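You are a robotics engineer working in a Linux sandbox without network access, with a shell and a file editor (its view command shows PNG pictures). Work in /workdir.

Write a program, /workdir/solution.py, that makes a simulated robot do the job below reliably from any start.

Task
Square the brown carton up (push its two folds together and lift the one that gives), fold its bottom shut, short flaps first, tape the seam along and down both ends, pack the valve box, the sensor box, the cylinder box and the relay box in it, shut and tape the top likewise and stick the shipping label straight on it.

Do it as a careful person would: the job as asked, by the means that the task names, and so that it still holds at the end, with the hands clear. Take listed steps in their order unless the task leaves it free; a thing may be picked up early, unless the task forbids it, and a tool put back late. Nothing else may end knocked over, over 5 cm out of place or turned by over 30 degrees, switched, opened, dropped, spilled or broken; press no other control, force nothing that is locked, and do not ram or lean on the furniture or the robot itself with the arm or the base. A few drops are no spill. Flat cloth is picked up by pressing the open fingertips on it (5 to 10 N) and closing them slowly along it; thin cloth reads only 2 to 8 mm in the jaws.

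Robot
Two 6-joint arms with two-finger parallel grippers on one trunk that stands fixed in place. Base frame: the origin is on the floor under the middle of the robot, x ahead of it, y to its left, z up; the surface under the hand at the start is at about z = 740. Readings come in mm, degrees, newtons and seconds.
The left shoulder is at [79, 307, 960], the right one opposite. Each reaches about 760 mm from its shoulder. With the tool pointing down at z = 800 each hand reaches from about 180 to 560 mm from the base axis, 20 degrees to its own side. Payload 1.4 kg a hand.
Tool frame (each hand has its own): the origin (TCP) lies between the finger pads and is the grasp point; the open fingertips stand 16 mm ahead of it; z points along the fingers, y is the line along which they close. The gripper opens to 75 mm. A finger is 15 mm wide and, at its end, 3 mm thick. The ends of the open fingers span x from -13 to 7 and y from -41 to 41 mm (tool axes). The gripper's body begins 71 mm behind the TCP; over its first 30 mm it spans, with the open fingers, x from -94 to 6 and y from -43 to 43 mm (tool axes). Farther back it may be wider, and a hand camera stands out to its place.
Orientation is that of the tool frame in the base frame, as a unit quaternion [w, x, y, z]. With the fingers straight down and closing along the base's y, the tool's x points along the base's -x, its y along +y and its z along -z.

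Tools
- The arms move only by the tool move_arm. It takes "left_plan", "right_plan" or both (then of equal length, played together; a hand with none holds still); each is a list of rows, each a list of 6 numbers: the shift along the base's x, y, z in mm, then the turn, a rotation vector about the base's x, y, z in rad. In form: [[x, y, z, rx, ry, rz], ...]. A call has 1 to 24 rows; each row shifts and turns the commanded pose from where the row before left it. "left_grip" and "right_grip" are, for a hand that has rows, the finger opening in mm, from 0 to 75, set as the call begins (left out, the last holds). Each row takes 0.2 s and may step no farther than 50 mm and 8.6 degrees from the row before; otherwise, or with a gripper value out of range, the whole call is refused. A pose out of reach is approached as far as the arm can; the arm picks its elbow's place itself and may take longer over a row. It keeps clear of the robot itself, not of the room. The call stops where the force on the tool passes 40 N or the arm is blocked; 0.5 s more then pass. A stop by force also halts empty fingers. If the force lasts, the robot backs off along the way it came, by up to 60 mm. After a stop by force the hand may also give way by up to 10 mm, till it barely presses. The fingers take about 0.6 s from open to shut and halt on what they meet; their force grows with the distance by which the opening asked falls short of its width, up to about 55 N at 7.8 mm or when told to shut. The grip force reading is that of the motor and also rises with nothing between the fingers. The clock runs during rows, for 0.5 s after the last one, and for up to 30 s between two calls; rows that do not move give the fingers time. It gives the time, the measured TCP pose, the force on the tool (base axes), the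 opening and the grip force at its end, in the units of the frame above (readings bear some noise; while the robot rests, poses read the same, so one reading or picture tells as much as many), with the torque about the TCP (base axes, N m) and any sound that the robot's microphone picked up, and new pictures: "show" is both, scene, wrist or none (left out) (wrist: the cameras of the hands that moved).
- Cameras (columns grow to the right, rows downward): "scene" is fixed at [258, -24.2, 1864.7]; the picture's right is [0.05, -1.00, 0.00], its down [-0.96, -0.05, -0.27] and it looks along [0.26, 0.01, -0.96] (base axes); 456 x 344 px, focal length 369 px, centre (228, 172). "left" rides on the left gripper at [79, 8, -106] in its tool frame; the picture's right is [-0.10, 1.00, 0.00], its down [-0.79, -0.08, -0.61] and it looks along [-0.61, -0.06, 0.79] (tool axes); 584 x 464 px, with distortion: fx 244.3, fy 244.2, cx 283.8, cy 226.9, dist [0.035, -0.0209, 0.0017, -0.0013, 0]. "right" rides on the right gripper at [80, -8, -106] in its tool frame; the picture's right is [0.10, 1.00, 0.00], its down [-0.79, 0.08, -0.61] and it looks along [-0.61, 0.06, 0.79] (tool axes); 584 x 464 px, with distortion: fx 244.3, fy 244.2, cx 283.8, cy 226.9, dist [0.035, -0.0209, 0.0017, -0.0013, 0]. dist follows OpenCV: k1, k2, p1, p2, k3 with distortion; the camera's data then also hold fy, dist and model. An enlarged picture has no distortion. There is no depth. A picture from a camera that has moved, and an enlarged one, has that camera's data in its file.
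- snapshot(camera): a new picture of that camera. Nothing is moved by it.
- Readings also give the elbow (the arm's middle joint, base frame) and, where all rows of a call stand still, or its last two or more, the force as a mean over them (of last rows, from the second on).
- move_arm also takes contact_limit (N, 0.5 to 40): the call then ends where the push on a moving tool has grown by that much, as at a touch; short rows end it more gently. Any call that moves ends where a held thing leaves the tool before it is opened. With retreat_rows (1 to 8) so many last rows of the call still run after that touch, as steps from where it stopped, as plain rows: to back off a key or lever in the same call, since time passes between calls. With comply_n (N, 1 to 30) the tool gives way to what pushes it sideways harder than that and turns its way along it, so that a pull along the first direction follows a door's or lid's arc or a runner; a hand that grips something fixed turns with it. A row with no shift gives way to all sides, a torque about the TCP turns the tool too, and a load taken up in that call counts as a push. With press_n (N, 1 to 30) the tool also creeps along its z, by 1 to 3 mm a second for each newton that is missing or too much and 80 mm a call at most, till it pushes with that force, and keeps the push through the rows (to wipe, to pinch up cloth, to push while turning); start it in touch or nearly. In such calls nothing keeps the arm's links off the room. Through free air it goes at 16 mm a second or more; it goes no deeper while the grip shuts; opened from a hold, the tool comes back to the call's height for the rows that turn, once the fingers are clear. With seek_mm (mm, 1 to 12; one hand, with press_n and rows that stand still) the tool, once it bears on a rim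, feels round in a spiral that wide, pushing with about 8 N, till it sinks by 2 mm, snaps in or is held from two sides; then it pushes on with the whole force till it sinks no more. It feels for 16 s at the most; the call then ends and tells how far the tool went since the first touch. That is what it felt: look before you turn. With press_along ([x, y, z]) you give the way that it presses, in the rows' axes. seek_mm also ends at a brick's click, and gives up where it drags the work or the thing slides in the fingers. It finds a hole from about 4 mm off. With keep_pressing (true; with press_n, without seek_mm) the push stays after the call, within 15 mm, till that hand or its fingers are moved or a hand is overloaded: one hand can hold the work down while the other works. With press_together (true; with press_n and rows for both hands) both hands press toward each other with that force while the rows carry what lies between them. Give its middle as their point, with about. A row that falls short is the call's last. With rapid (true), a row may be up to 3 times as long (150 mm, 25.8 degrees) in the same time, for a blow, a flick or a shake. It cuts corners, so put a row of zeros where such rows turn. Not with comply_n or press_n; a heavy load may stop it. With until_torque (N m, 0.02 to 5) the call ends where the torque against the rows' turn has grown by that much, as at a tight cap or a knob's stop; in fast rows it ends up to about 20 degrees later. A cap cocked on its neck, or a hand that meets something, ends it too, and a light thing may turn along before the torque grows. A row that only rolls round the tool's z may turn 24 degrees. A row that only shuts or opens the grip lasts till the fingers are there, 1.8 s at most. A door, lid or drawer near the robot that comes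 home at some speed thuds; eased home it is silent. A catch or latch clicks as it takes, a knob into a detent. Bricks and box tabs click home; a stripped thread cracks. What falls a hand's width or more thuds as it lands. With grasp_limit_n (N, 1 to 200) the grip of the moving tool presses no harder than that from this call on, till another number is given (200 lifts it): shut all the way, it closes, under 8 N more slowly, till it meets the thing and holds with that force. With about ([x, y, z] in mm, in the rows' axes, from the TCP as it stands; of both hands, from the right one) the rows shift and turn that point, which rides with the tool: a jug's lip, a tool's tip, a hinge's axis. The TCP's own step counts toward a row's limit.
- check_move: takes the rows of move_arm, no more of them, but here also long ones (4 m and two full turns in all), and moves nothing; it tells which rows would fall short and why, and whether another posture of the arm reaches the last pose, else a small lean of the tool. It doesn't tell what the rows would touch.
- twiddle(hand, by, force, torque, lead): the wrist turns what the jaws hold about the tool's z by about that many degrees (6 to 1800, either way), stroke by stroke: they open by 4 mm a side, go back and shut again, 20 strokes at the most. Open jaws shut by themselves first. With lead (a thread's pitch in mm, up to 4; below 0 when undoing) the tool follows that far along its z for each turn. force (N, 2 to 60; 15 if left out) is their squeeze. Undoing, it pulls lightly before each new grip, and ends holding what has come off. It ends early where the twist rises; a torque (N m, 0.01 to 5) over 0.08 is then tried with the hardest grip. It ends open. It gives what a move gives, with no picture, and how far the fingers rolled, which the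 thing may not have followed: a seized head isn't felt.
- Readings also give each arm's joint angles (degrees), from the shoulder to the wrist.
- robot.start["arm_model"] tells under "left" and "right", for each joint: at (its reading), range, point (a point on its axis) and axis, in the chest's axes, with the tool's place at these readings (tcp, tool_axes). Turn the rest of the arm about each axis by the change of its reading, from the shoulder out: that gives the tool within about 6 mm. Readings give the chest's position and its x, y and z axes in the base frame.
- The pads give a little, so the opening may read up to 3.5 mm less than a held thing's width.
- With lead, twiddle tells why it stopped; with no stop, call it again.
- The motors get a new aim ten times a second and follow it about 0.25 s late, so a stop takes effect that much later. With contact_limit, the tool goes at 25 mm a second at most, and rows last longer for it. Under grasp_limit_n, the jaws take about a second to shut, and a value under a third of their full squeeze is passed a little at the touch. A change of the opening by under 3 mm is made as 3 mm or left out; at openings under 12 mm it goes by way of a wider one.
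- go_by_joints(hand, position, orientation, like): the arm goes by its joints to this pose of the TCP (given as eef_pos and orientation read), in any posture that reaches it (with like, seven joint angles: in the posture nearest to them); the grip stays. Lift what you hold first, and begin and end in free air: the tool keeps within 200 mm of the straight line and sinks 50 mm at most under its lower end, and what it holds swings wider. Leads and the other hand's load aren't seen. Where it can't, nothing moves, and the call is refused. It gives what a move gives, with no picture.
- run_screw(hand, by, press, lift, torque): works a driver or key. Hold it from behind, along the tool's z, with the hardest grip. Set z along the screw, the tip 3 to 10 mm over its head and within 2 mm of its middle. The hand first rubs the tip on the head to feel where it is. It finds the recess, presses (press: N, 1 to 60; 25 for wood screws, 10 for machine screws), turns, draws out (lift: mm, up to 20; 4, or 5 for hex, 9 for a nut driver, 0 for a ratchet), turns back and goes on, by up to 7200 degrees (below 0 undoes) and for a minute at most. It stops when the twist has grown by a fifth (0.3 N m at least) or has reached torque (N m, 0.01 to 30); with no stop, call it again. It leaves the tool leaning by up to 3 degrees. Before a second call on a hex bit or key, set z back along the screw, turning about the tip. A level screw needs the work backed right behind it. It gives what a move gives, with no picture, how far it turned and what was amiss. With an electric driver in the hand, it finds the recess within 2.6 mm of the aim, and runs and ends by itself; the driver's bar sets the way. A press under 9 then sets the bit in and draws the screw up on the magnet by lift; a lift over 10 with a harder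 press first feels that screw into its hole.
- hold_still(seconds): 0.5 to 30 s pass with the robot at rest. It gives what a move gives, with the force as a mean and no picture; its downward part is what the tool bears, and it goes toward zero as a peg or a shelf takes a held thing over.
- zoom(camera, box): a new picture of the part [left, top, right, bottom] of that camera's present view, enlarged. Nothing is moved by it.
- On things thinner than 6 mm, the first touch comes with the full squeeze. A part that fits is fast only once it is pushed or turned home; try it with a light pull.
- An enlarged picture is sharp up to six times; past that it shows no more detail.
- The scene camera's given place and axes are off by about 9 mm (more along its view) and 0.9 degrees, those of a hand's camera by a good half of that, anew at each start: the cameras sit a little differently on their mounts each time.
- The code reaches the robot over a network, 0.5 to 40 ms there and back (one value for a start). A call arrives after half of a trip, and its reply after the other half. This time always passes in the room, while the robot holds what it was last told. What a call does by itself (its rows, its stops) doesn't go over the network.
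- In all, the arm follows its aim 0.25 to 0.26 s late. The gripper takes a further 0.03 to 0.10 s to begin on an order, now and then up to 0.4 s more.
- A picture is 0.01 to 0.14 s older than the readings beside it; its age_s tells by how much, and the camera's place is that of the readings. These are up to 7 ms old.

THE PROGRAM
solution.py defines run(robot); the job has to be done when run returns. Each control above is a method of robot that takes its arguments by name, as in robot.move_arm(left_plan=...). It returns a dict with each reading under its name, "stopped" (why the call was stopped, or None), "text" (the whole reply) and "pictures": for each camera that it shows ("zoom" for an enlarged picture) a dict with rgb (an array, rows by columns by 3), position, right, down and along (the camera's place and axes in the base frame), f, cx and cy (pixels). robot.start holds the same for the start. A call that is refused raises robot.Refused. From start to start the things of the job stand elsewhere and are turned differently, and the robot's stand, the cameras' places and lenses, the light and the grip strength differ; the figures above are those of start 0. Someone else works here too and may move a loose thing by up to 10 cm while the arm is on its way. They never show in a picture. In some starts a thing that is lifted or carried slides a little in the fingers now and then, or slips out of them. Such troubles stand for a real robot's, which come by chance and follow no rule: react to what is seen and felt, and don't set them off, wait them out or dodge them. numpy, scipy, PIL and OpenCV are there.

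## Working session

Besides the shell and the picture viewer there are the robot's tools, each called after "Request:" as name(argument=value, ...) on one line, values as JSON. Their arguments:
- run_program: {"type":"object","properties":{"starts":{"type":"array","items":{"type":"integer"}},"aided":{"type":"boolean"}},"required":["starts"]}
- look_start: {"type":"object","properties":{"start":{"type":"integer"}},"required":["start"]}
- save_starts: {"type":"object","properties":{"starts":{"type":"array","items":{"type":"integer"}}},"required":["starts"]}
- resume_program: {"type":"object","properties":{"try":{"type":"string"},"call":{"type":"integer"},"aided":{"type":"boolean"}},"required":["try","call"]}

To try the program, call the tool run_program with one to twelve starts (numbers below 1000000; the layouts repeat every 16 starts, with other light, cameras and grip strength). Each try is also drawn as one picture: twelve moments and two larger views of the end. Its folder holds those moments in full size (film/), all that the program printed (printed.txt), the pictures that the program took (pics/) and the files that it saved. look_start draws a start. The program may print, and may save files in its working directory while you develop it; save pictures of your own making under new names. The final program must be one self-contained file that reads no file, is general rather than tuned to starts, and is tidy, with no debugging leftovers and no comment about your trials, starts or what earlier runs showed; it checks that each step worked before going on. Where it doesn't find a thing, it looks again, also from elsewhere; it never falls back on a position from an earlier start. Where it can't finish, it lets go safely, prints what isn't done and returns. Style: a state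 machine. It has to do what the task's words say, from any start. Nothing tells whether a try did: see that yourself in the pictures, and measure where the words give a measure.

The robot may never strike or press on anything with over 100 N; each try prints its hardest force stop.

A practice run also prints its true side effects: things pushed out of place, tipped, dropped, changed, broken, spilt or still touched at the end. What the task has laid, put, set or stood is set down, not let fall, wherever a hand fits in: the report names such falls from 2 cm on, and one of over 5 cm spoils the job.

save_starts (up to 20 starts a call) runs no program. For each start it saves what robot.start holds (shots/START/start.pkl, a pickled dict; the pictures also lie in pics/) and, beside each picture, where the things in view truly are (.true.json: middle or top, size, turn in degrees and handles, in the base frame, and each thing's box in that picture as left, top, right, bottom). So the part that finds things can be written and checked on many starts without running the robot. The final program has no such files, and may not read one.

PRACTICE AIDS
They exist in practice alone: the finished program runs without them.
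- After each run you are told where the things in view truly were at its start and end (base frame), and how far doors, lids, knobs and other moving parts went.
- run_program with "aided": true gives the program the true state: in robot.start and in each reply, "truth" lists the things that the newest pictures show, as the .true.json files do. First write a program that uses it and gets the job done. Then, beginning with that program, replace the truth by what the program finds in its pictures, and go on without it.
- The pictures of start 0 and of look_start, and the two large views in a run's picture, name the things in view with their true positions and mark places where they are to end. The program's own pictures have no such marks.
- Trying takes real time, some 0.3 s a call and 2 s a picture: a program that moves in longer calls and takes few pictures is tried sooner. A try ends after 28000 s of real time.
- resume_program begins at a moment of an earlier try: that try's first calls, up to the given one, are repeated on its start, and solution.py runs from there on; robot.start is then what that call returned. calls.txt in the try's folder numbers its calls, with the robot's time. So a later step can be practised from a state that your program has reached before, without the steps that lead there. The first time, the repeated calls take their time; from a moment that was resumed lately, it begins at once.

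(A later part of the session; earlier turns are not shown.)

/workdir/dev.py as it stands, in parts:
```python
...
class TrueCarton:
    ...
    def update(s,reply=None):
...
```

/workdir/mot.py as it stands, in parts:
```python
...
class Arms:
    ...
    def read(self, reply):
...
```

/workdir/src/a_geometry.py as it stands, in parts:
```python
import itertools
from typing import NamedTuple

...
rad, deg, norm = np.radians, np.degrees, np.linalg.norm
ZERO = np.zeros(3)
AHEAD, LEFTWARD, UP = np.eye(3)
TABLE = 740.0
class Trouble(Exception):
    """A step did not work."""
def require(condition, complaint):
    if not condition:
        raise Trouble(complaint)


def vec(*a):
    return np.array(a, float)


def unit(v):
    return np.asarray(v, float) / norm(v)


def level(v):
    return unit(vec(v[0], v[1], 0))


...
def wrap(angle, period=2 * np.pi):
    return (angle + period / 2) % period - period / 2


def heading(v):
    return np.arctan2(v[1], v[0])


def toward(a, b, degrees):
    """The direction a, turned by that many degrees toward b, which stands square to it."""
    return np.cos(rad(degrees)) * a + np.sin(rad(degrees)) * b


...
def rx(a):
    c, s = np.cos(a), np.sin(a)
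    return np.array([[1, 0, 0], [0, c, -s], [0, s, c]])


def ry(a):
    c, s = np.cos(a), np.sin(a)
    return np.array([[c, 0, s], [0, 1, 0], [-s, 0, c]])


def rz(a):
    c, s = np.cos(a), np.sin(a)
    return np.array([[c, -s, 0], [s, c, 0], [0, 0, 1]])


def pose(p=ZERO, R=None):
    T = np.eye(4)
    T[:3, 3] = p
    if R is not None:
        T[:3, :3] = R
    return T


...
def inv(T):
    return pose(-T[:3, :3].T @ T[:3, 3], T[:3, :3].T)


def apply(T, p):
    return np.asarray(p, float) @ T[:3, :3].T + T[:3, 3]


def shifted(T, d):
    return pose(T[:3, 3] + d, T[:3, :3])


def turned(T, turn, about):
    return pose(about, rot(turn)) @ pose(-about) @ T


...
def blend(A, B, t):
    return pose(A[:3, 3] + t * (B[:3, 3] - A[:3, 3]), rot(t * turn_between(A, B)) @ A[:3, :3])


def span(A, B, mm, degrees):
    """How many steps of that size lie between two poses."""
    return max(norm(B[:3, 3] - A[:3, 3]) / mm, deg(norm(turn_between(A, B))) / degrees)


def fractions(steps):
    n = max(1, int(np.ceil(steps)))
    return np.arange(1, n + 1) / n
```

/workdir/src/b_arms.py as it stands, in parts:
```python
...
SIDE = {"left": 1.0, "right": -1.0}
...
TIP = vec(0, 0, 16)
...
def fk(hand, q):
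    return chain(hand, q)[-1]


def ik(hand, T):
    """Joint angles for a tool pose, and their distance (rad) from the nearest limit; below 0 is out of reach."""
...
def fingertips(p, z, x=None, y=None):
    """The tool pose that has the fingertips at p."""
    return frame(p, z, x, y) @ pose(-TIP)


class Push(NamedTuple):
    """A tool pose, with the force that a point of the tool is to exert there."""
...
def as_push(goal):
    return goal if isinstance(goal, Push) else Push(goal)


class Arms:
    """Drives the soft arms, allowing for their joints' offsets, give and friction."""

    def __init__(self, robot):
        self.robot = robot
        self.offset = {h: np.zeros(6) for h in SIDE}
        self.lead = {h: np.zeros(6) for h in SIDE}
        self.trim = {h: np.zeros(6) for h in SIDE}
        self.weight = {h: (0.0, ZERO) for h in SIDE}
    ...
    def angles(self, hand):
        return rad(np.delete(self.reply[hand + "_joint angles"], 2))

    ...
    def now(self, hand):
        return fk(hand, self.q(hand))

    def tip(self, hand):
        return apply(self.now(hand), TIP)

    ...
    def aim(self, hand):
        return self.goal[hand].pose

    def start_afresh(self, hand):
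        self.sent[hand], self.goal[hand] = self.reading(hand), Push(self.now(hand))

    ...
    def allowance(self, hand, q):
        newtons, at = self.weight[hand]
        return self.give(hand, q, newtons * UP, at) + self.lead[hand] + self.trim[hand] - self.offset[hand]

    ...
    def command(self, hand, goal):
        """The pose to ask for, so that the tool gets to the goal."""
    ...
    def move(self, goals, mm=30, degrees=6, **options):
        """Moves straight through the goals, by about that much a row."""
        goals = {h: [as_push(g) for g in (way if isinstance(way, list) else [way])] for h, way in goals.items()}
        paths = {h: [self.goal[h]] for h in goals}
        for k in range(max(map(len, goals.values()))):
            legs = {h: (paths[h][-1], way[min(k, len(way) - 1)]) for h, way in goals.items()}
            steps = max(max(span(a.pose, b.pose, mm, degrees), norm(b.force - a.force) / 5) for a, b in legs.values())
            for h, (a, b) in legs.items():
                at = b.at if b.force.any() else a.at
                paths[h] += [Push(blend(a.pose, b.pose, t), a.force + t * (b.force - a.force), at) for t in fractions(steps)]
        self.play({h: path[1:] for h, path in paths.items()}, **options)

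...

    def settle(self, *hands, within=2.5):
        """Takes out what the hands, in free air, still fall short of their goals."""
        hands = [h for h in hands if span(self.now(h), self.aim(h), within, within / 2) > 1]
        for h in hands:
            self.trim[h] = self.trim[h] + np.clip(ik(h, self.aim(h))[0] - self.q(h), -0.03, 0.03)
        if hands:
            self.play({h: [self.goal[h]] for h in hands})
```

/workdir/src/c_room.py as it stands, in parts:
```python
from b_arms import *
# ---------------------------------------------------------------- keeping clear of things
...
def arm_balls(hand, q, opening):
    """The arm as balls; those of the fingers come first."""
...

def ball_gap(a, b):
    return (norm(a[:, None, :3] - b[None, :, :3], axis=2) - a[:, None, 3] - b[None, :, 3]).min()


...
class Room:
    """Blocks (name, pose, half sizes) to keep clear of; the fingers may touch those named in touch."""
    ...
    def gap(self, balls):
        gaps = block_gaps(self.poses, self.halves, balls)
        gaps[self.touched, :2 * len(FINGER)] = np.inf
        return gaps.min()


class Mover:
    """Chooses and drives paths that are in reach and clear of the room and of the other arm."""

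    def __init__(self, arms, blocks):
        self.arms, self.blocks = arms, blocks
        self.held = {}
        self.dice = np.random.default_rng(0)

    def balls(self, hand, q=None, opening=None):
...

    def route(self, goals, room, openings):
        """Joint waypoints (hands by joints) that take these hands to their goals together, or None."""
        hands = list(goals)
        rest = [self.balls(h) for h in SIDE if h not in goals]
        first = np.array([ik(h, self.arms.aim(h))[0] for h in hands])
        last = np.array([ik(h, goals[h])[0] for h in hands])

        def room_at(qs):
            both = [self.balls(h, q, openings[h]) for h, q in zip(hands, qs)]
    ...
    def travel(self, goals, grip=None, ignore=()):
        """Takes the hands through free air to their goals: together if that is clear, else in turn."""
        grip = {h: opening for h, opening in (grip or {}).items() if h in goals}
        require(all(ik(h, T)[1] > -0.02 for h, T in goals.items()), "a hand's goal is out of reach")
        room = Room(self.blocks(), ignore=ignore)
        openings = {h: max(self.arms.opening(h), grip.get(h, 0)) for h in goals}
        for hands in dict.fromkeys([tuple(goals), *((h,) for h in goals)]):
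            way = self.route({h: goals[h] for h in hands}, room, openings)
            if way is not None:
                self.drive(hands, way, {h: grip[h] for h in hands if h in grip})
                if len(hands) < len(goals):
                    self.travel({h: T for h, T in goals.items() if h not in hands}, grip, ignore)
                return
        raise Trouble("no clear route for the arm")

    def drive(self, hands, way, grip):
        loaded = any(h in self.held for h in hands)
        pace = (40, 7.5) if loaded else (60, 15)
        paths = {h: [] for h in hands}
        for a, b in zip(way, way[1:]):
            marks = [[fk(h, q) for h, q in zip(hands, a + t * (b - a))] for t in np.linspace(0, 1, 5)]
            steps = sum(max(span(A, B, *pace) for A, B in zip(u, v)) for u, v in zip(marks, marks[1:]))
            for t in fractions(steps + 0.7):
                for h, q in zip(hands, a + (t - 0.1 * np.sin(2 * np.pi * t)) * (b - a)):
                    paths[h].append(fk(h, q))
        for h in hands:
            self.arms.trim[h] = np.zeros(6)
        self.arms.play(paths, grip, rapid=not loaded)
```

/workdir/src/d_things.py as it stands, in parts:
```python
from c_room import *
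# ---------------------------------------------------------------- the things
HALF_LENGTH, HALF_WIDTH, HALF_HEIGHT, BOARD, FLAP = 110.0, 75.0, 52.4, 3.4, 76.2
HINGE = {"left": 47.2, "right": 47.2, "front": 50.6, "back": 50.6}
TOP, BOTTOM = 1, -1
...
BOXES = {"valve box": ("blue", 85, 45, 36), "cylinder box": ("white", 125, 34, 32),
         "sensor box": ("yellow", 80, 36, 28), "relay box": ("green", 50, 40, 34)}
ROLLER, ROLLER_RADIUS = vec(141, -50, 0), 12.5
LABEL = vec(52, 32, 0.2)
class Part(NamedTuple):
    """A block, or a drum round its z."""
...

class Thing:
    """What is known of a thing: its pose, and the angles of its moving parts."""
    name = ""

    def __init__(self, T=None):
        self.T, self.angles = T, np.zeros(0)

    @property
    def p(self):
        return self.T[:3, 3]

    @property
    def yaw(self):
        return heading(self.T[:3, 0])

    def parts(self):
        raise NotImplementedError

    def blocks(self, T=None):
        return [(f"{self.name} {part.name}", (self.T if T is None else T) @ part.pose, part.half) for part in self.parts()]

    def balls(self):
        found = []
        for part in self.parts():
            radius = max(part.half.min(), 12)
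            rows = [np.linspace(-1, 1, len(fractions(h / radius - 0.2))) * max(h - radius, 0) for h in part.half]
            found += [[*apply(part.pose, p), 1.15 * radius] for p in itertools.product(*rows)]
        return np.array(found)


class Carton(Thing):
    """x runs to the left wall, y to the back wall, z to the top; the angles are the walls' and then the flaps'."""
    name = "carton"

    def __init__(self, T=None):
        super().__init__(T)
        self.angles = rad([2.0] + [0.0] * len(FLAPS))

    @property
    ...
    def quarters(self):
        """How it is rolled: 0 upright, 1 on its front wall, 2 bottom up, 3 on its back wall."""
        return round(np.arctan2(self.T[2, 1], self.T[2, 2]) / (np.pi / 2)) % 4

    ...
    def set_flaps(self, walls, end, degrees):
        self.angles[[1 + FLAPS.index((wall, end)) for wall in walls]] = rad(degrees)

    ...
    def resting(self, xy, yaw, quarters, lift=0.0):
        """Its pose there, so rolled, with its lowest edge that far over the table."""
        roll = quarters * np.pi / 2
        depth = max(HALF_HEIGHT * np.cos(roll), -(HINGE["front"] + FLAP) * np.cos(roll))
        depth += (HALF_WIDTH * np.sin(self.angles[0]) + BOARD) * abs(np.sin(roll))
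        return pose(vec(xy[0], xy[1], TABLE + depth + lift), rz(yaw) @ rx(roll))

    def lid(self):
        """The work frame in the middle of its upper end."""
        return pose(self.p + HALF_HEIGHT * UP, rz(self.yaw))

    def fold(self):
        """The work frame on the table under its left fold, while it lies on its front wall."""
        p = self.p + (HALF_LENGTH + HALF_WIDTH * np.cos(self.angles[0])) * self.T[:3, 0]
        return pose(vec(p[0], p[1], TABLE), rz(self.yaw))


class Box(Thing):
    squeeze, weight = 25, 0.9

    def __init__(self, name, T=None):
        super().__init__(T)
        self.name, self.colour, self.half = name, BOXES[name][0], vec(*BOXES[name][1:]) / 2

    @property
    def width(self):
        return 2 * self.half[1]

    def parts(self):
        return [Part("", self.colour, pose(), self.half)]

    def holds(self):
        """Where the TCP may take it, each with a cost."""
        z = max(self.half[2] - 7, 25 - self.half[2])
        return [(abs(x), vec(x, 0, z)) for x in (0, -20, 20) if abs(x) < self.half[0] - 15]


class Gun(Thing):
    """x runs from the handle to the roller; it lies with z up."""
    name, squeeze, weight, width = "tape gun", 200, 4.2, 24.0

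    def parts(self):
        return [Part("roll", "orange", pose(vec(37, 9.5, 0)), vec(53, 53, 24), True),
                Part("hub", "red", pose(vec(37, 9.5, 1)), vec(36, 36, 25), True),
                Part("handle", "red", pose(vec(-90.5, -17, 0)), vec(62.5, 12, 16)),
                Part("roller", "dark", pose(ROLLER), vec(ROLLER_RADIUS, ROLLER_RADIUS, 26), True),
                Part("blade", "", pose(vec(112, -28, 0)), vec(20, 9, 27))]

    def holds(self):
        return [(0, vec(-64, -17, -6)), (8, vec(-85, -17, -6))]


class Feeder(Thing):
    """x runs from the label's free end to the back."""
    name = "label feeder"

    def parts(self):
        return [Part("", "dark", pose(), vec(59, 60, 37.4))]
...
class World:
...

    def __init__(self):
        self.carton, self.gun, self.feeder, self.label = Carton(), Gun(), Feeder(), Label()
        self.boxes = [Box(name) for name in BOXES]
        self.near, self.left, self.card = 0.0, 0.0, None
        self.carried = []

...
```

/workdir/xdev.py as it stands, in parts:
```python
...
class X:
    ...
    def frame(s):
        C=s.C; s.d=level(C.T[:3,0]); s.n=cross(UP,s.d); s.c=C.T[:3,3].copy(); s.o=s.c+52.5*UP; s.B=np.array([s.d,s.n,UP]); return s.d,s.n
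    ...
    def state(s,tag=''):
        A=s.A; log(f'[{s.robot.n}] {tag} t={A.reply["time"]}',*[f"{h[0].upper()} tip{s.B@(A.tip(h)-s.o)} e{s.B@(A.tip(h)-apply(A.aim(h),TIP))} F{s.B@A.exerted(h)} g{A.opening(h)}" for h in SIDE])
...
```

```bash
cd /workdir && mkdir -p old/src1 && cp src/*.py xdev.py old/src1/ && python3 - <<'E'
import re,os
arms=open('src/b_arms.py').read(); room=open('src/c_room.py').read(); things=open('src/d_things.py').read()
os.remove('src/c_room.py'); os.remove('src/d_things.py')
arms=arms.replace('''    def start_afresh(self''','''    def lag(self, hand):
        """What the hand's working point falls short of its goal."""
        goal = self.goal[hand]
        return apply(goal.pose, goal.at) - apply(self.now(hand), goal.at)

    def start_afresh(self''')
arms=arms.replace("at) for t in fractions(steps)]\n","at) for t in fractions(steps)[:-1]] + [b]\n")
arms=arms.replace('''class Arms:''','''def placed(W, way):
    return [Push(W @ goal.pose, W[:3, :3] @ goal.force, goal.at) for goal in map(as_push, way)]


class Arms:''')
open('src/b_arms.py','w').write(arms)

things=things.replace('from c_room import *','from b_arms import *')
a=things.index('class Thing:'); b=things.index('class Carton(Thing)')
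things=things[:a]+'''class Thing:
    """What is known of a thing: its pose, the angles of its moving parts and, in a hand, its pose in the tool frame."""
    name = ""

    def __init__(self):
        self.T, self.angles = None, np.zeros(0)
        self.hand, self.grasp = None, None

    @property
    def p(self):
        return self.T[:3, 3]

    @property
    def yaw(self):
        return heading(self.T[:3, 0])

    def at(self, T):
        twin = copy.copy(self)
        twin.T, twin.angles = T, self.angles.copy()
        return twin

    def parts(self):
        raise NotImplementedError

    def blocks(self):
        return [(f"{self.name} {part.name}", self.T @ part.pose, part.half) for part in self.parts()]

    def balls(self):
        """Its shape in its own frame, as balls (x, y, z, radius)."""
        found = []
        for part in self.parts():
            radius = max(part.half.min(), 12)
            rows = [np.linspace(-1, 1, len(fractions(h / radius - 0.2))) * max(h - radius, 0) for h in part.half]
            found += [[*p, 1.15 * radius] for p in apply(part.pose, list(itertools.product(*rows)))]
        return np.array(found)


'''+things[b:]
things=things.replace('''    def __init__(self, T=None):
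        super().__init__(T)
        self.angles = rad''','''    def __init__(self):
        super().__init__()
        self.angles = rad''')
things=things.replace('''    def lid(self):''','''    def flight(self, spot, turn):
        """Its poses from here to the spot, rolling on by that many quarters."""
        swing = wrap(heading(spot[:3, 0]) - self.yaw)
        steps = [(t, 14) for t in np.linspace(0, 1, 7)] + [(1, -4)]
        return [self.resting(self.p + t * (spot[:3, 3] - self.p), self.yaw + t * swing, self.quarters + t * turn, lift) for t, lift in steps]

    def opened(self, degrees):
        """The carton on the same front wall, with its short walls raised so far."""
        def front(angle):
            return HALF_WIDTH * vec(np.cos(angle), -np.sin(angle), 0)
        twin = self.at(self.T @ pose(front(self.angles[0]) - front(rad(degrees))))
        twin.angles[0] = rad(degrees)
        return twin

    def lid(self):''')
a=things.index('class Box(Thing):')
things=things[:a]+'''class Box(Thing):
    squeeze, weight = 25, 0.9

    def __init__(self, name):
        super().__init__()
        self.name, self.colour, self.half = name, BOXES[name][0], vec(*BOXES[name][1:]) / 2

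    @property
    def width(self):
        return 2 * self.half[1]

    def parts(self):
        return [Part("", self.colour, pose(), self.half)]

    def hold(self, x):
        return vec(x, 0, max(self.half[2] - 7, 25 - self.half[2]))

    def holds(self):
        """Where the TCP may take it, the best first."""
        return [self.hold(x) for x in (0, -20, 20) if abs(x) < self.half[0] - 15]


class Gun(Thing):
    """x runs from the handle to the roller; it lies with z up."""
    name, squeeze, weight, width = "tape gun", 200, 4.2, 24.0

    def parts(self):
        return [Part("roll", "orange", pose(vec(37, 9.5, 0)), vec(53, 53, 24), True),
                Part("hub", "red", pose(vec(37, 9.5, 1)), vec(36, 36, 25), True),
                Part("handle", "red", pose(vec(-90.5, -17, 0)), vec(62.5, 12, 16)),
                Part("roller", "dark", pose(ROLLER), vec(ROLLER_RADIUS, ROLLER_RADIUS, 26), True),
                Part("blade", "", pose(vec(112, -28, 0)), vec(20, 9, 27))]

    def holds(self):
        return [vec(-64, -17, -6), vec(-85, -17, -6)]


class Feeder(Thing):
    """x runs from the label's free end to the back."""
    name = "feeder"

    def parts(self):
        return [Part("", "dark", pose(), vec(59, 60, 37.4))]


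class Label(Thing):
    """x runs away from its free end."""
    name, squeeze, weight = "label", 200, 0.0

    def parts(self):
        return [Part("", "white", pose(), LABEL)]


class World:
    """The things, the table's near and left edges and the foot of the board at its back."""

    def __init__(self):
        self.carton, self.gun, self.feeder, self.label = Carton(), Gun(), Feeder(), Label()
        self.boxes = [Box(name) for name in BOXES]
        self.things = [self.carton, self.gun, self.feeder, self.label, *self.boxes]
        self.near, self.left, self.board = 0.0, 0.0, None

    def held(self, hand):
        return next((thing for thing in self.things if thing.hand == hand), None)

    def blocks(self):
        blocks = [("table", pose(vec(700, 0, TABLE - 100)), vec(520, 1500, 100)), ("chest", pose(vec(0, 0, 680)), vec(155, 450, 200))]
        if self.board is not None:
            blocks.append(("board", self.board @ pose(R=ry(rad(15))) @ pose(vec(50, 0, 200)), vec(50, 240, 200)))
        return blocks + [block for thing in self.things if thing.T is not None and not thing.hand for block in thing.blocks()]
'''
open('src/c_things.py','w').write(things)

room=room.replace('from b_arms import *','from c_things import *')
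room=room.replace('''def ball_gap(a, b):''','''def moved_balls(T, balls):
    return np.column_stack([apply(T, balls[:, :3]), balls[:, 3]])


def ball_gap(a, b):''')
a=room.index('class Mover:'); b=room.index('    def route(self')
room=room[:a]+'''class Stroke(NamedTuple):
    """Something for the hands to do: make turns any of the (cost, ...) options into their ways in the work frame."""
    what: str
    frame: np.ndarray
    options: list
    make: Callable
    grip: dict
    touch: tuple = ()
    ignore: tuple = ()

    def ways(self, option):
        return {hand: placed(self.frame, way) for hand, way in self.make(*option).items()}


class Mover:
    """Chooses and drives paths that are in reach and clear of the room and of the other arm."""

    def __init__(self, arms, world):
        self.arms, self.world = arms, world
        self.shapes = {thing.name: thing.balls() for thing in world.things}
        self.dice = np.random.default_rng(0)

    def balls(self, hand, q=None, opening=None):
        q = self.arms.q(hand) if q is None else q
        balls = arm_balls(hand, q, self.arms.opening(hand) if opening is None else opening)
        load = self.world.held(hand)
        return np.vstack([balls, moved_balls(fk(hand, q) @ load.grasp, self.shapes[load.name])]) if load else balls

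    def slack(self, ways, room, grip, rest=(), enough=-np.inf):
        """The least room (mm) for the arms along these ways; a degree short of a joint's limit counts as 2 mm."""
        least, joints = np.inf, {h: [] for h in ways}
        for hand, way in ways.items():
            for goal in way:
                q, margin = ik(hand, goal.pose)
                joints[hand].append(q)
                least = min(least, 2 * deg(margin) - (30 if margin < 0 else 0))
                if least < enough:
                    return least
        for k in range(max(map(len, ways.values()))):
            both = [arm_balls(h, qs[min(k, len(qs) - 1)], grip.get(h, self.arms.opening(h))) for h, qs in joints.items()]
            least = min(least, *map(room.gap, both))
            if len(both) + len(rest) == 2:
                least = min(least, ball_gap(*both, *rest) - 10)
            if least < enough:
                break
        return least

    def best(self, stroke, need=0.0, plenty=20.0, rest=(), ignore=()):
        """The stroke's option that leaves the most room less its cost; None if none leaves enough."""
        room = Room(self.world.blocks(), stroke.touch, stroke.ignore + ignore)
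        top, chosen = -np.inf, None
        for cost, *option in sorted(stroke.options, key=lambda o: o[0]):
            if plenty - cost <= top:
                break
            slack = self.slack(stroke.ways(option), room, stroke.grip, rest, max(top + cost, need))
            if slack >= need and min(slack, plenty) - cost > top:
                top, chosen = min(slack, plenty) - cost, option
        return chosen

    def can(self, stroke, need=5.0, ignore=()):
        return self.best(stroke, need, need, ignore=ignore) is not None

    def choose(self, stroke, rest=()):
        chosen = self.best(stroke, 5, rest=rest) or self.best(stroke, -4, rest=rest)
        require(chosen is not None, f"no clear way to {stroke.what}")
        return chosen

'''+room[b:]
room=room.replace("Room(self.blocks(), ignore=ignore)","Room(self.world.blocks(), ignore=ignore)").replace("loaded = any(h in self.held for h in hands)","loaded = any(map(self.world.held, hands))")
open('src/d_room.py','w').write(room)
g=open('src/a_geometry.py').read().replace('import itertools\nfrom typing import NamedTuple','import copy\nimport itertools\nfrom collections import Counter\nfrom typing import Callable, NamedTuple'); open('src/a_geometry.py','w').write(g)
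E
cat > src/e_strokes.py <<'E'
from d_room import *
# ---------------------------------------------------------------- strokes
# Most are given in a work frame: x along the carton to its left end, y toward the robot, z up.

ALONG, NEAR = AHEAD, LEFTWARD
END = HALF_LENGTH + BOARD
FLOOR = 2.5 * BOARD - 2 * HALF_HEIGHT
SHUT = {"left": 0, "right": 0}


def choices(*axes):
    """Every mix of the axes' values, led by a cost that grows with the place of each value in its axis."""
    return [(3.0 * sum(k for k, _ in mix), *(value for _, value in mix)) for mix in itertools.product(*map(enumerate, axes))]


def in_step(moments):
    return {hand: [moment[hand] for moment in moments] for hand in moments[0]}


def piece(ways, first, last=None):
    return {hand: way[first:last] for hand, way in ways.items()}


def pointing(lean, azimuth):
    """The direction that leans from straight down toward that azimuth."""
    return toward(-UP, toward(ALONG, NEAR, azimuth), lean)


def touching(p, into, z, x, newtons=0.0):
    """The shut fingertips pressing at p on a face."""
    R = frame(ZERO, z, x)[:3, :3]
    bulge = 8.5 * abs(R[:, 0] @ into) + 3 * abs(R[:, 1] @ into)
    return Push(pose(p - bulge * into, R) @ pose(vec(1.5, 0, 0) - TIP), newtons * into)


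# ---- taking, setting down and dragging; a grip is the tool's pose in the thing's frame

def grips(thing):
    leans = choices(thing.holds(), (0, 15, -15, 28, -28, 40, -38, 48))
    return [(cost, frame(hold, toward(-UP, -x, lean), x=x)) for cost, hold, lean in leans for x in (AHEAD, -AHEAD)]


def taking(thing, offers, spare=26.0):
    """Down on a thing with one of the (cost, hand, grip) offered; if the jaws come askew, they turn it as they shut."""
    def make(hand, grip, skew, cant):
        T = turned(grip, rad(vec(cant, 0, skew)), grip[:3, 3])
        return {hand: [shifted(T, 45 * UP - 20 * T[:3, 2]), shifted(T, 25 * UP), T, shifted(T, 45 * UP)]}
    options = [(cost + 0.5 * abs(skew) + 1.5 * abs(cant), hand, grip, skew, cant)
               for cost, hand, grip in offers for skew in (0, 8, -8, 16, -16, 24, -24) for cant in (0, 12, -12)]
    return Stroke(f"take the {thing.name}", thing.T, options, make, dict.fromkeys(SIDE, min(thing.width + spare, 75)), touch=(thing.name, "table"))


def setting_down(thing, hand, grip, spots):
    def make(spot):
        return {hand: [shifted(spot @ grip, 45 * UP), shifted(spot @ grip, -2 * UP), shifted(spot @ grip, 55 * UP)]}
    return Stroke(f"set the {thing.name} down", pose(), spots, make, {hand: thing.width + 18}, ("table",), (thing.name,))


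def dragging(tool, moves, newtons, drag):
    """Fingers that come down, press, and take along through these moves what lies under them."""
    way = [move @ tool for move in moves]
    pulls = [drag * level(b[:3, 3] - a[:3, 3] + 1e-3) for a, b in zip([tool] + way, way)]
    return ([shifted(tool, 35 * UP), tool, Push(tool, -newtons * UP)] + [Push(T, pull - newtons * UP) for T, pull in zip(way, pulls)]
            + [Push(way[-1], -newtons * UP), way[-1], shifted(way[-1], 45 * UP)])


def sliding(carton, goal):
    def make(hand, offset, lean, azimuth):
        x = toward(AHEAD, LEFTWARD, azimuth)
        tool = touching(apply(carton.T, vec(offset, 6, 0)), -UP, toward(-UP, -x, lean), x).pose
        return {hand: dragging(tool, [blend(carton.T, goal, t) @ inv(carton.T) for t in (0.1, 0.5, 1)], 8, 4)}
    options = [(*o, azimuth) for o in choices(("right", "left"), (0, 40), (0, 15, -15, 28)) for azimuth in range(0, 360, 30)]
    return Stroke("slide the flat carton", pose(), options, make, dict.fromkeys(SIDE, 75), touch=("carton", "table"))


# ---- squaring up, standing and turning the carton

def on_fold(hand, p, lean, away, force=ZERO):
    """The foremost corner of the shut fingertips at p, facing the other hand."""
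    inward = -SIDE[hand] * ALONG
    corner = vec(7, -3 * SIDE[hand], 16)
    T = frame(p, rx(-rad(away)) @ toward(-UP, inward, lean), x=rx(-rad(away)) @ (NEAR + 0.2 * inward))
    return Push(T @ pose(-corner), force, corner)


def squaring(carton):
    """Over the table beside the folds, on it, against the folds, and round past square and back."""
    def moment(aways, degrees, newtons, out=0.0, up=0.0):
        over = np.interp(degrees, (45, 105), (0, 1))
        radius, proud = np.interp(degrees, (25, 85), (150, 137)), np.interp(degrees, (25, 85), (0, BOARD))
        left = vec(0, 0, BOARD)
        right = left - 2 * HALF_LENGTH * ALONG + radius * toward(-ALONG, UP, degrees) + proud * toward(-UP, -ALONG, degrees)
        force = newtons * unit(left - right)
        down = 5 * (1 - over) if newtons else 0
        return {"left": on_fold("left", left + vec(out, 0, up + 5 * over), 38 + 20 * over, aways[0], vec(-force[0], 0, -down)),
                "right": on_fold("right", right + vec(-out, 0, up), np.interp(degrees, (10, 80), (15, 45)), aways[1], force - 2 * over * UP * (newtons > 0))}

    def make(*aways):
        first = max(carton.squareness, 2)
        arc = [m for m in ((7, 22), (14, 15), (25, 8), (40, 5), (60, 3.5), (85, 3), (110, 3)) if m[0] > first]
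        moments = [(first, 0, 14, 30), (first, 0, 14), (first, 5), *arc, (132, 3), (105, 0), (78, 0), (62, 0, 12), (55, 0, 30, 35)]
        return in_step([moment(aways, *m) for m in moments])
    return Stroke("square the carton", carton.fold(), choices((12, 0, 24), (8, 20, 0)), make, SHUT, ("table",), ("carton",))


def standing(carton, spot):
    """The left hand pinches the uppermost bottom flap and stands the carton on its top flaps."""
    def make(dip, skew, along):
        a = carton.angles[0]
        edge = HALF_WIDTH * vec(-np.cos(a), np.sin(a), 0) + vec(along, BOARD / 2, 16 - HINGE["back"] - FLAP)
        pinch = frame(edge, toward(UP, -AHEAD, skew), x=AHEAD + UP)
        dipped = turned(pinch, rad(dip) * AHEAD, edge)
        flight = carton.flight(spot, 1)[1:]
        return {"left": [carton.T @ shifted(dipped, -50 * rx(rad(dip)) @ UP), carton.T @ dipped,
                         *(T @ pinch for T in flight), flight[-1] @ shifted(pinch, -30 * UP - 35 * pinch[:3, 2])]}
    options = choices((5, 0, 10, 15), (45, 55, 35, 62), (15, 35))
    return Stroke("stand the carton up", pose(), options, make, {"left": 44}, ignore=("carton",))


def turning(carton, spot, quarters):
    """Both hands press on the end walls and carry the carton to the spot, rolling it on by that many quarters."""
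    middle = pose(carton.p, rz(carton.yaw))
    moves = [T @ inv(carton.T) @ middle for T in carton.flight(spot, quarters)]

    def way(hand, lean, slope):
        inward = -SIDE[hand] * ALONG
        corner = vec(-11 if hand == "left" else 7, 0, 16)
        T = frame(-END * inward, toward(inward, toward(-NEAR, -UP, slope), lean), x=-SIDE[hand] * inward) @ pose(-corner)
        off, press = shifted(T, -24 * inward), Push(T, 7 * inward, corner)
        return placed(middle, [off, T, press]) + [placed(move, [press])[0] for move in moves] + placed(moves[-1], [T, off])

    def make(*aims):
        return {"left": way("left", *aims[:2]), "right": way("right", *aims[2:])}
    options = choices((20, 28), (60, 75, 45, 30), (72, 62, 50), (0, 10, 20, 35))
    return Stroke("turn the carton", pose(), options, make, {"left": 50, "right": 0}, ignore=("carton",))


# ---- flaps

def on_flap(out, half, hinge, degrees, radius, newtons, z, x):
    """The shut fingertips on the outside of a flap that is folded in so far."""
    face = toward(out, UP, degrees)
    p = (half + BOARD / 2) * out + (hinge - HALF_HEIGHT) * UP + radius * toward(UP, -out, degrees) + BOARD / 2 * face
    return touching(p, -face, z, x, newtons)


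def folding_short_flaps(carton):
    def make(left_lean, azimuth, right_lean, away):
        def moment(degrees, newtons):
            steeper = 0.14 * max(degrees, 0)
            aims = {"left": (pointing(left_lean - steeper, azimuth), -toward(ALONG, NEAR, azimuth)),
                    "right": (pointing(right_lean - steeper, 0) - away * NEAR, NEAR)}
            return {h: on_flap(SIDE[h] * ALONG, HALF_LENGTH, HINGE[h], degrees, 50, newtons, *aims[h]) for h in SIDE}
        return in_step([moment(*m) for m in ((-32, 0), (0, 0), (20, 3), (45, 4), (70, 4), (90, 4), (115, 4.5), (90, 0), (55, 0), (20, 0))])
    options = choices((55, 62, 48), (180, 190, 170), (45, 37), (0.5, 0.35, 0.7))
    return Stroke("fold the short flaps", carton.lid(), options, make, SHUT, ("carton",), ("carton left", "carton right"))


def creasing(carton, wall):
    """Down over a folded short flap and its wall with open jaws, then out to the wall."""
    def make(lean, across):
        steps = ((100, 48), (100, 0), (103, -42), (109, -42))
        return {"right": [fingertips(vec(s * SIDE[wall], across, z), pointing(lean, -90), x=NEAR) for s, z in steps]}
    return Stroke("crease a short flap", carton.lid(), choices((0, 8, 16), (32, 24)), make, {"right": 66}, ignore=(f"carton {wall}", *BOXES))


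def folding_long_flaps(carton):
    def make(lean, azimuth, roll):
        def moment(degrees, newtons):
            aims = {"left": (pointing(52, azimuth), ALONG), "right": (pointing(lean, -70), toward(ALONG, NEAR, roll))}
            return {h: on_flap(-SIDE[h] * NEAR, HALF_WIDTH, HINGE["front"], degrees, 62, newtons, *aims[h]) for h in SIDE}
        return in_step([moment(*m) for m in ((-26, 0), (0, 0), (15, 7), (30, 8), (50, 8), (70, 8), (90, 8), (60, 0), (20, 0))])
    options = choices((40, 48, 32), (171, 155, 178), (110, 130, 90))
    return Stroke("fold the long flaps", carton.lid(), options, make, SHUT, ignore=("carton",))


def holding_shut(carton):
    """The left hand's open fingers shut both long flaps and hold them."""
    def make(lean):
        return {"left": [touching(vec(62, 0, z), -UP, pointing(lean, 180), ALONG, newtons) for z, newtons in ((72, 0), (32, 6), (0, 16))]}
    return Stroke("hold the flaps shut", carton.lid(), choices((45, 53, 37)), make, {"left": 60}, ignore=("carton", *BOXES))


def steadying(carton):
    """The left hand bears on the far flap, beside the gun."""
    def make(along, lean, azimuth):
        steps = ((30, 0), (0, 0), (0, 18))
        return {"left": [touching(vec(along, -52, z), -UP, pointing(lean, azimuth), -UP, newtons) for z, newtons in steps]}
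    options = choices((50, 20), (45, 35, 52), (130, 115, 145))
    return Stroke("steady the carton", carton.lid(), options, make, {"left": 30}, ignore=("carton", *BOXES))


# ---- tape: moments are (along, height, the handle's slope, push along, push up) of the roller's axis

BY_WALL = END + ROLLER_RADIUS
UP_AND_OVER = [(-BY_WALL - 25, -58, 95), (-BY_WALL, -58, 95, 5, 0), (-BY_WALL, -14, 95, 5, 0), (-BY_WALL, 0, 93, 2.5, 1),
               (-END - 6, 16, 90), (-END + 6, ROLLER_RADIUS + 2, 90), (-END + 8, ROLLER_RADIUS, 90, 0, -7), (-14, ROLLER_RADIUS, 85, 0, -7)]
LEAN_FORWARD = [(0, ROLLER_RADIUS, 36, 0, -7)]
ON_TO_THE_END = [(92, ROLLER_RADIUS, 36, 0, -7)]
DOWN_THE_END = [(END, 11, 36, 0, -5), (BY_WALL - 1, 2, 36, 0, -2), (BY_WALL, -12, 36, -3, -1), (BY_WALL, -30, 36, -4.5, -1), (BY_WALL, -66, 36, -4.5, 0)]
CUT = [(BY_WALL + 4, -64, 36), (BY_WALL + 4, -82, 48), (BY_WALL + 3, -82, 60, -3, 0)]
AWAY = [(BY_WALL + 10, -80, 60), (BY_WALL + 50, -55, 55)]


def taping_grips(gun):
    return [(cost, "right", frame(gun.holds()[0], toward(-UP, AHEAD, lean), x=AHEAD)) for cost, lean in choices((15, 25))]


def taping(carton, grasp, moments):
    """The roller along the seam; grasp is the gun in the tool frame."""
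    def gun_at(s, z, slope, along=0.0, up=0.0):
        gun = frame(vec(s, 0, z), NEAR, x=-toward(ALONG, UP, slope)) @ pose(-ROLLER)
        return Push(gun @ inv(grasp), vec(along, 0, up), apply(grasp, ROLLER))

    def make(_):
        return {"right": [gun_at(*moment) for moment in moments]}
    return Stroke("tape the seam", carton.lid(), choices((0,)), make, {}, ignore=("carton", "tape gun"))


# ---- packing

class Berth(NamedTuple):
    """Where a box goes in the lid's frame: it comes down at one place across and is slid to another, canted to clear a wall."""
    along: float
    down_at: float
    slid_to: float
    cant: float = 0.0
    floor: float = FLOOR


BERTHS = {"valve box": Berth(0, -12, -22), "cylinder box": Berth(-15, 26, -6),
          "sensor box": Berth(0, 42, 42, 15), "relay box": Berth(0, -44, -46, -16, FLOOR + BOXES["valve box"][3])}
HAND_FITS = -6.0  # where the TCP lies along the carton when the hand and its camera are midway between the short flaps


def packing_grips(box):
    grip = frame(box.hold(HAND_FITS - BERTHS[box.name].along), -UP, x=AHEAD)
    return [(0, "right", pose(R=rz(turn)) @ grip) for turn in (0, np.pi)]


def packing(carton, box):
    berth = BERTHS[box.name]
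    R = rx(rad(berth.cant))
    low = berth.floor + box.half[2] + box.half[1] * abs(R[2, 1]) + 1
    middle = box.grasp[:3, 3]
    along = np.clip(berth.along - middle[0], HAND_FITS - 4, HAND_FITS + 4)

    def make(_):
        down, slid = (frame(vec(along, across, low), -R[:, 2], x=ALONG) @ pose(-middle[2] * UP) for across in (berth.down_at, berth.slid_to))
        clear = pose(-(FLAP + 40 - down[2, 3]) / R[2, 2] * UP)
        over = shifted(down, 45 * UP) if berth.floor == FLOOR else shifted(down, 15 * UP)
        return {"right": [blend(down @ clear, over, 0), over, shifted(down, 7 * UP), shifted(slid, 5 * UP), slid, slid @ clear]}
    return Stroke(f"pack the {box.name}", carton.lid(), choices((0,)), make, {}, ignore=("carton", *BOXES))


def in_the_sweep(carton, box, wall):
    """How far a packed box reaches into the way that this wall's short flap takes when it is creased."""
    T = inv(carton.lid()) @ box.T
    depth = HINGE[wall] - HALF_HEIGHT - T[2, 3] - box.half[2]
    free = HALF_LENGTH - np.sqrt(max(FLAP ** 2 - depth ** 2, 0))
    return SIDE[wall] * T[0, 3] + np.abs(T[0, :3]) @ box.half - free


def nudging(carton, box, distance):
    """Shut fingers reach in between the short flaps and drag a packed box along."""
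    T = inv(carton.lid()) @ box.T

    def make(_):
        cant = np.clip(T[1, 3] / 2.5, -20, 20)
        tool = fingertips(vec(4 - distance / 2, T[1, 3], T[2, 3] + box.half[2]), -rx(rad(cant)) @ UP, x=ALONG)
        way = dragging(tool, [pose(t * distance * ALONG) for t in (0.2, 1)], 6, 2)
        clear = pose((tool[2, 3] - FLAP) * UP)
        return {"right": [way[0] @ clear, *way, way[-1] @ clear]}
    return Stroke(f"shift the {box.name}", carton.lid(), choices((0,)), make, {"right": 0}, ignore=("carton", *BOXES))


# ---- label

LABEL_PLACE = pose(vec(0, 41, 0), rz(np.pi))
LABEL_PINCH = vec(15 - LABEL[0], 0, 0)


def label_grip(dip, skew, roll):
    return frame(LABEL_PINCH, toward(toward(AHEAD, LEFTWARD, skew), -UP, dip), y=roll * UP) @ pose(vec(3, 0, 0) - TIP)


def peeling(label, carton):
    """Jaws over and under the label's free end, then up and away; the last pose only shows that it can be laid."""
    def make(dip, skew, roll):
        T = label_grip(dip, skew, roll)
        back = -level(T[:3, 2])
        laid = inv(label.T) @ carton.lid() @ LABEL_PLACE @ shifted(T, 8 * UP)
        return {"left": [shifted(T, 42 * back), T, shifted(T, 5 * back + 15 * UP), shifted(T, 25 * back + 70 * UP), laid]}
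    options = choices((15, 20, 10, 25), (0, -15, -30, 15, -45, 30, -55), (1, -1))
    return Stroke("peel the label", label.T, options, make, {"left": 30}, touch=("label", "feeder"), ignore=("carton", *BOXES))


def labelling(carton, label):
    """The left hand lays the label, the right one presses its far end, the left slides out and the right dabs the rest down."""
    lid, tool = carton.lid(), label.T @ inv(label.grasp)
    flat = pose(apply(label.T, LABEL_PINCH), rz(label.yaw)) @ pose(-LABEL_PINCH)
    laid = LABEL_PLACE @ inv(flat) @ tool

    def make(lean, azimuth, roll):
        def dab(s, z, newtons=0):
            return touching(vec(s, LABEL_PLACE[1, 3], z), -UP, pointing(lean, azimuth), toward(ALONG, NEAR, roll), newtons)
        left = [shifted(laid, vec(s, 0, z)) for s, z in ((-3, 55), (-3, 30), (0, 7), (0, 7), (0, 7), (30, 9), (110, 50))]
        right = [dab(-115, 45), dab(-100, 40), dab(-32, 25), dab(-32, 0), dab(-32, 0, 7), dab(-32, 0, 7), dab(-32, 0, 7), dab(-32, 15)]
        right += [goal for s in (-5, 20, 42) for goal in (dab(s, 15), dab(s, 0), dab(s, 0, 7), dab(s, 15))]
        return {"left": left, "right": right + [dab(30, 50)]}
    options = choices((25, 35, 15), (-60, -30, -90), (135, 90, 180))
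    return Stroke("lay the label", lid, options, make, {"right": 0}, ignore=("carton", *BOXES))
E
cat > src/g_job.py <<'E'
from f_eyes import *
# ---------------------------------------------------------------- the job

PARKED = {"left": frame(vec(270, 400, 975), -UP, x=vec(-0.6, 0.8, 0)), "right": frame(vec(130, -600, 975), -UP, x=-AHEAD)}
LOOSE = ("carton", *BOXES)
STEPS = ["carton squared", "bottom shut", "bottom taped", "boxes packed", "top shut", "top taped", "tape gun put back", "label stuck on"]


def spots_around(x, y, yaw, xs, ys, yaws, height=0.0, per_degree=2.0):
    """Poses on a grid over the table, each led by its cost, the nearest to the one wished for first."""
    grid = sorted((np.hypot(a - x, b - y) + per_degree * abs(wrap(c - yaw, 360)), a, b, c) for a in xs for b in ys for c in yaws)
    return ((cost / 10, pose(vec(a, b, TABLE + height), rz(rad(c)))) for cost, a, b, c in grid)


class Skills:
    """What the states of the job share: getting to things, looking at them, taking them and setting them down."""

    def __init__(self, arms, world, eyes):
        self.arms, self.world, self.eyes = arms, world, eyes
        self.mover = Mover(arms, world)
        self.carton, self.gun, self.label = world.carton, world.gun, world.label
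        self.taken_from = {}

    def park(self):
        self.mover.travel({h: T for h, T in PARKED.items() if not self.world.held(h)})

    def find(self, *things):
        """Looks for the things with the hands out of the way, then from elsewhere."""
        self.park()
        missing = self.eyes.look(things, reach=np.inf)
        require(not missing, "cannot find the " + " and the ".join(thing.name for thing in missing))

    def approach(self, build, thing, *more, also=(), rest=()):
        """Brings the hands to the start of a stroke on a thing, looks at it from there and gives the stroke's ways."""
        for _ in range(3):
            stroke = build(thing, *more)
            option = self.mover.choose(stroke, rest)
            starts = {h: way[0].pose for h, way in stroke.ways(option).items()}
            idle = {h: T for h, T in PARKED.items() if not self.world.held(h) and not self.arms.goal[h].force.any()}
            self.mover.travel({**idle, **starts}, {h: stroke.grip[h] for h in starts if h in stroke.grip})
            require(not self.eyes.look([thing, *also], starts), f"the {thing.name} is not where it was")
            stroke = build(thing, *more)
            ways = stroke.ways(option)
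            room = Room(self.world.blocks(), stroke.touch, stroke.ignore)
            if all(span(starts[h], ways[h][0].pose, 25, 12) < 1 for h in ways) and self.mover.slack(ways, room, stroke.grip, rest) > -6:
                self.arms.settle(piece(ways, 0, 1))
                self.chosen = option
                return ways
        raise Trouble(f"cannot get ready to {stroke.what}")

    def best_taking(self, thing, offers, need=5.0):
        """The widest spare opening with which the thing can be taken; None if it cannot."""
        return next((spare for spare in (32, 22, 14) if self.mover.can(taking(thing, offers, spare), need)), None)

    def take(self, thing, offers):
        ways = self.approach(taking, thing, offers, self.best_taking(thing, offers) or 14)
        hand, grip = self.chosen[:2]
        self.arms.move(piece(ways, 1, 3), mm=18)
        width = self.arms.grip(hand, 0, thing.squeeze)
        require(abs(width + 1.5 - thing.width) < 6, f"the grip missed the {thing.name}")
        self.hold(hand, thing, inv(grip))
        self.taken_from[hand] = self.arms.aim(hand)
        self.arms.move(piece(ways, 3), mm=18)

    def hold(self, hand, thing, grasp):
        thing.hand, thing.grasp = hand, grasp
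        self.arms.weight[hand] = (thing.weight, apply(grasp, thing.balance))

    def let_go(self, thing, spare):
        hand, thing.hand = thing.hand, None
        thing.T = self.arms.now(hand) @ thing.grasp
        self.arms.weight[hand] = (0.0, ZERO)
        self.arms.play({hand: [self.arms.aim(hand)] * 2}, {hand: min(self.arms.opening(hand) + spare, 75)})

    def set_down(self, thing, spots):
        hand = thing.hand
        stroke = setting_down(thing, hand, inv(thing.grasp), spots)
        spot, = self.mover.choose(stroke)
        above, down, off = stroke.ways([spot])[hand]
        self.mover.travel({hand: above.pose})
        self.arms.move({hand: [down, Push(down.pose, -(thing.weight + 1) * UP, self.arms.weight[hand][1])]}, mm=14)
        self.let_go(thing, 20)
        thing.T = spot
        self.arms.move({hand: off}, mm=22)

    def free_spots(self, thing, spots, zone=(), margin=18.0):
        """Those of the spots that lie on the table, clear of the other things and of the zone."""
        room, shape = Room(self.world.blocks() + list(zone), ignore=(thing.name, "table")), thing.balls()
        for cost, T in spots:
            balls = moved_balls(T, shape)
            if T[0, 3] > self.world.near + 45 and T[1, 3] < self.world.left - 45 and room.gap(balls) > margin:
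                yield cost, T

    def relocate(self, thing, spots, hands=tuple(SIDE)):
        """Moves a thing to one of the spots, with whichever hand and grip can both take it and set it down."""
        spots, offers = list(itertools.islice(spots, 70)), []
        for hand, (cost, grip) in itertools.product(hands, grips(thing)):
            if self.mover.can(taking(thing, [(0, hand, grip)], 14), -4) and self.mover.can(setting_down(thing, hand, grip, spots), 8):
                offers.append((cost, hand, grip))
        self.take(thing, offers)
        self.set_down(thing, spots)

    def back_off(self):
        """After a mishap: frees the hands, setting down what they hold where it came from."""
        for hand in SIDE:
            thing = self.world.held(hand)
            if thing and self.arms.opening(hand) < thing.width / 2:
                self.let_go(thing, 30)
                thing = None
            self.arms.start_afresh(hand)
            here = self.arms.aim(hand)
            if not thing and 1 < self.arms.opening(hand) < 30:
                self.arms.grip(hand, 45)
            for rise, back in ((60, 30), (30, 30), (30, 0), (0, 30)):
                T = shifted(here, rise * UP - back * here[:3, 2])
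                if ik(hand, T)[1] > 0 and span(here, PARKED[hand], 60, 30) > 1:
                    self.arms.move({hand: T}, mm=20)
                    break
        for hand in SIDE:
            thing = self.world.held(hand)
            if thing and thing is not self.label:
                self.set_down(thing, [(0, self.taken_from[hand] @ thing.grasp)])


class Job(Skills):
    """The state machine: each state is a method that does one step, checks it and returns the next state."""

    def __init__(self, arms, world, eyes):
        super().__init__(arms, world, eyes)
        self.state, self.end = self.survey, BOTTOM
        self.visits, self.mishaps = Counter(), Counter()
        self.done, self.packed, self.creased = set(), [], set()
        self.gun_home = self.spot = self.flat_spot = None

    def run(self):
        shaken = False
        while self.state:
            step = (self.state.__name__, self.end, len(self.packed))
            self.visits[step] += 1
            try:
                if shaken:
                    self.recover()
                    shaken = False
                if self.visits[step] > 10 or self.mishaps[step] > 4:
                    break
                self.state = self.state()
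            except (Trouble, self.arms.robot.Refused) as trouble:
                print(f"{step[0]}: {trouble}")
                self.mishaps[step] += 1
                shaken = True
                if self.mishaps[step] > 6:
                    break
        missing = [step for step in STEPS if step not in self.done]
        print("not done: " + ", ".join(missing) if missing else "all done")

    def recover(self):
        self.back_off()
        self.park()
        self.eyes.look([t for t in (self.carton, self.gun, *self.world.boxes) if t not in self.packed], reach=np.inf)

    # ---- getting ready

    def survey(self):
        self.find(*self.world.things)
        self.eyes.find_table()
        self.gun_home = self.gun.T
        spots = spots_around(435, -130, 120, range(400, 500, 15), range(-250, -60, 20), (110, 115, 120, 125))
        self.spot = next((T for _, T in spots if self.good_for_work(T)), None)
        require(self.spot is not None, "no room to work on the carton")
        spots = spots_around(425, -70, 92, range(365, 500, 15), range(-190, -20, 20), (84, 92, 100, 108))
        flats = (T @ inv(self.carton.fold()) @ self.carton.T for _, T in spots)
        self.flat_spot = next(filter(self.good_for_squaring, flats), None)
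        require(self.flat_spot is not None, "no room to square the carton")
        return self.make_room

    def on_spot(self, spot, quarters):
        carton = self.carton.opened(90)
        return carton.at(carton.resting(spot[:3, 3], heading(spot[:3, 0]), quarters))

    def clear_of_fixtures(self, carton, margin):
        return Room(self.world.blocks(), ignore=("table", *LOOSE)).gap(moved_balls(carton.T, carton.balls())) > margin

    def good_for_work(self, spot):
        if spot[0, 3] < self.world.near + 80 or not self.clear_of_fixtures(self.on_spot(spot, 2), 18):
            return False
        grasp = inv(taping_grips(self.gun)[0][2])
        cartons = [self.on_spot(spot, quarters) for quarters in (0, 2)]
        strokes = [stroke for c in cartons for stroke in (taping(c, grasp, UP_AND_OVER + DOWN_THE_END + CUT), folding_long_flaps(c))]
        return all(self.mover.can(stroke, 8, LOOSE) for stroke in strokes)

    def good_for_squaring(self, T):
        flat = self.carton.at(T)
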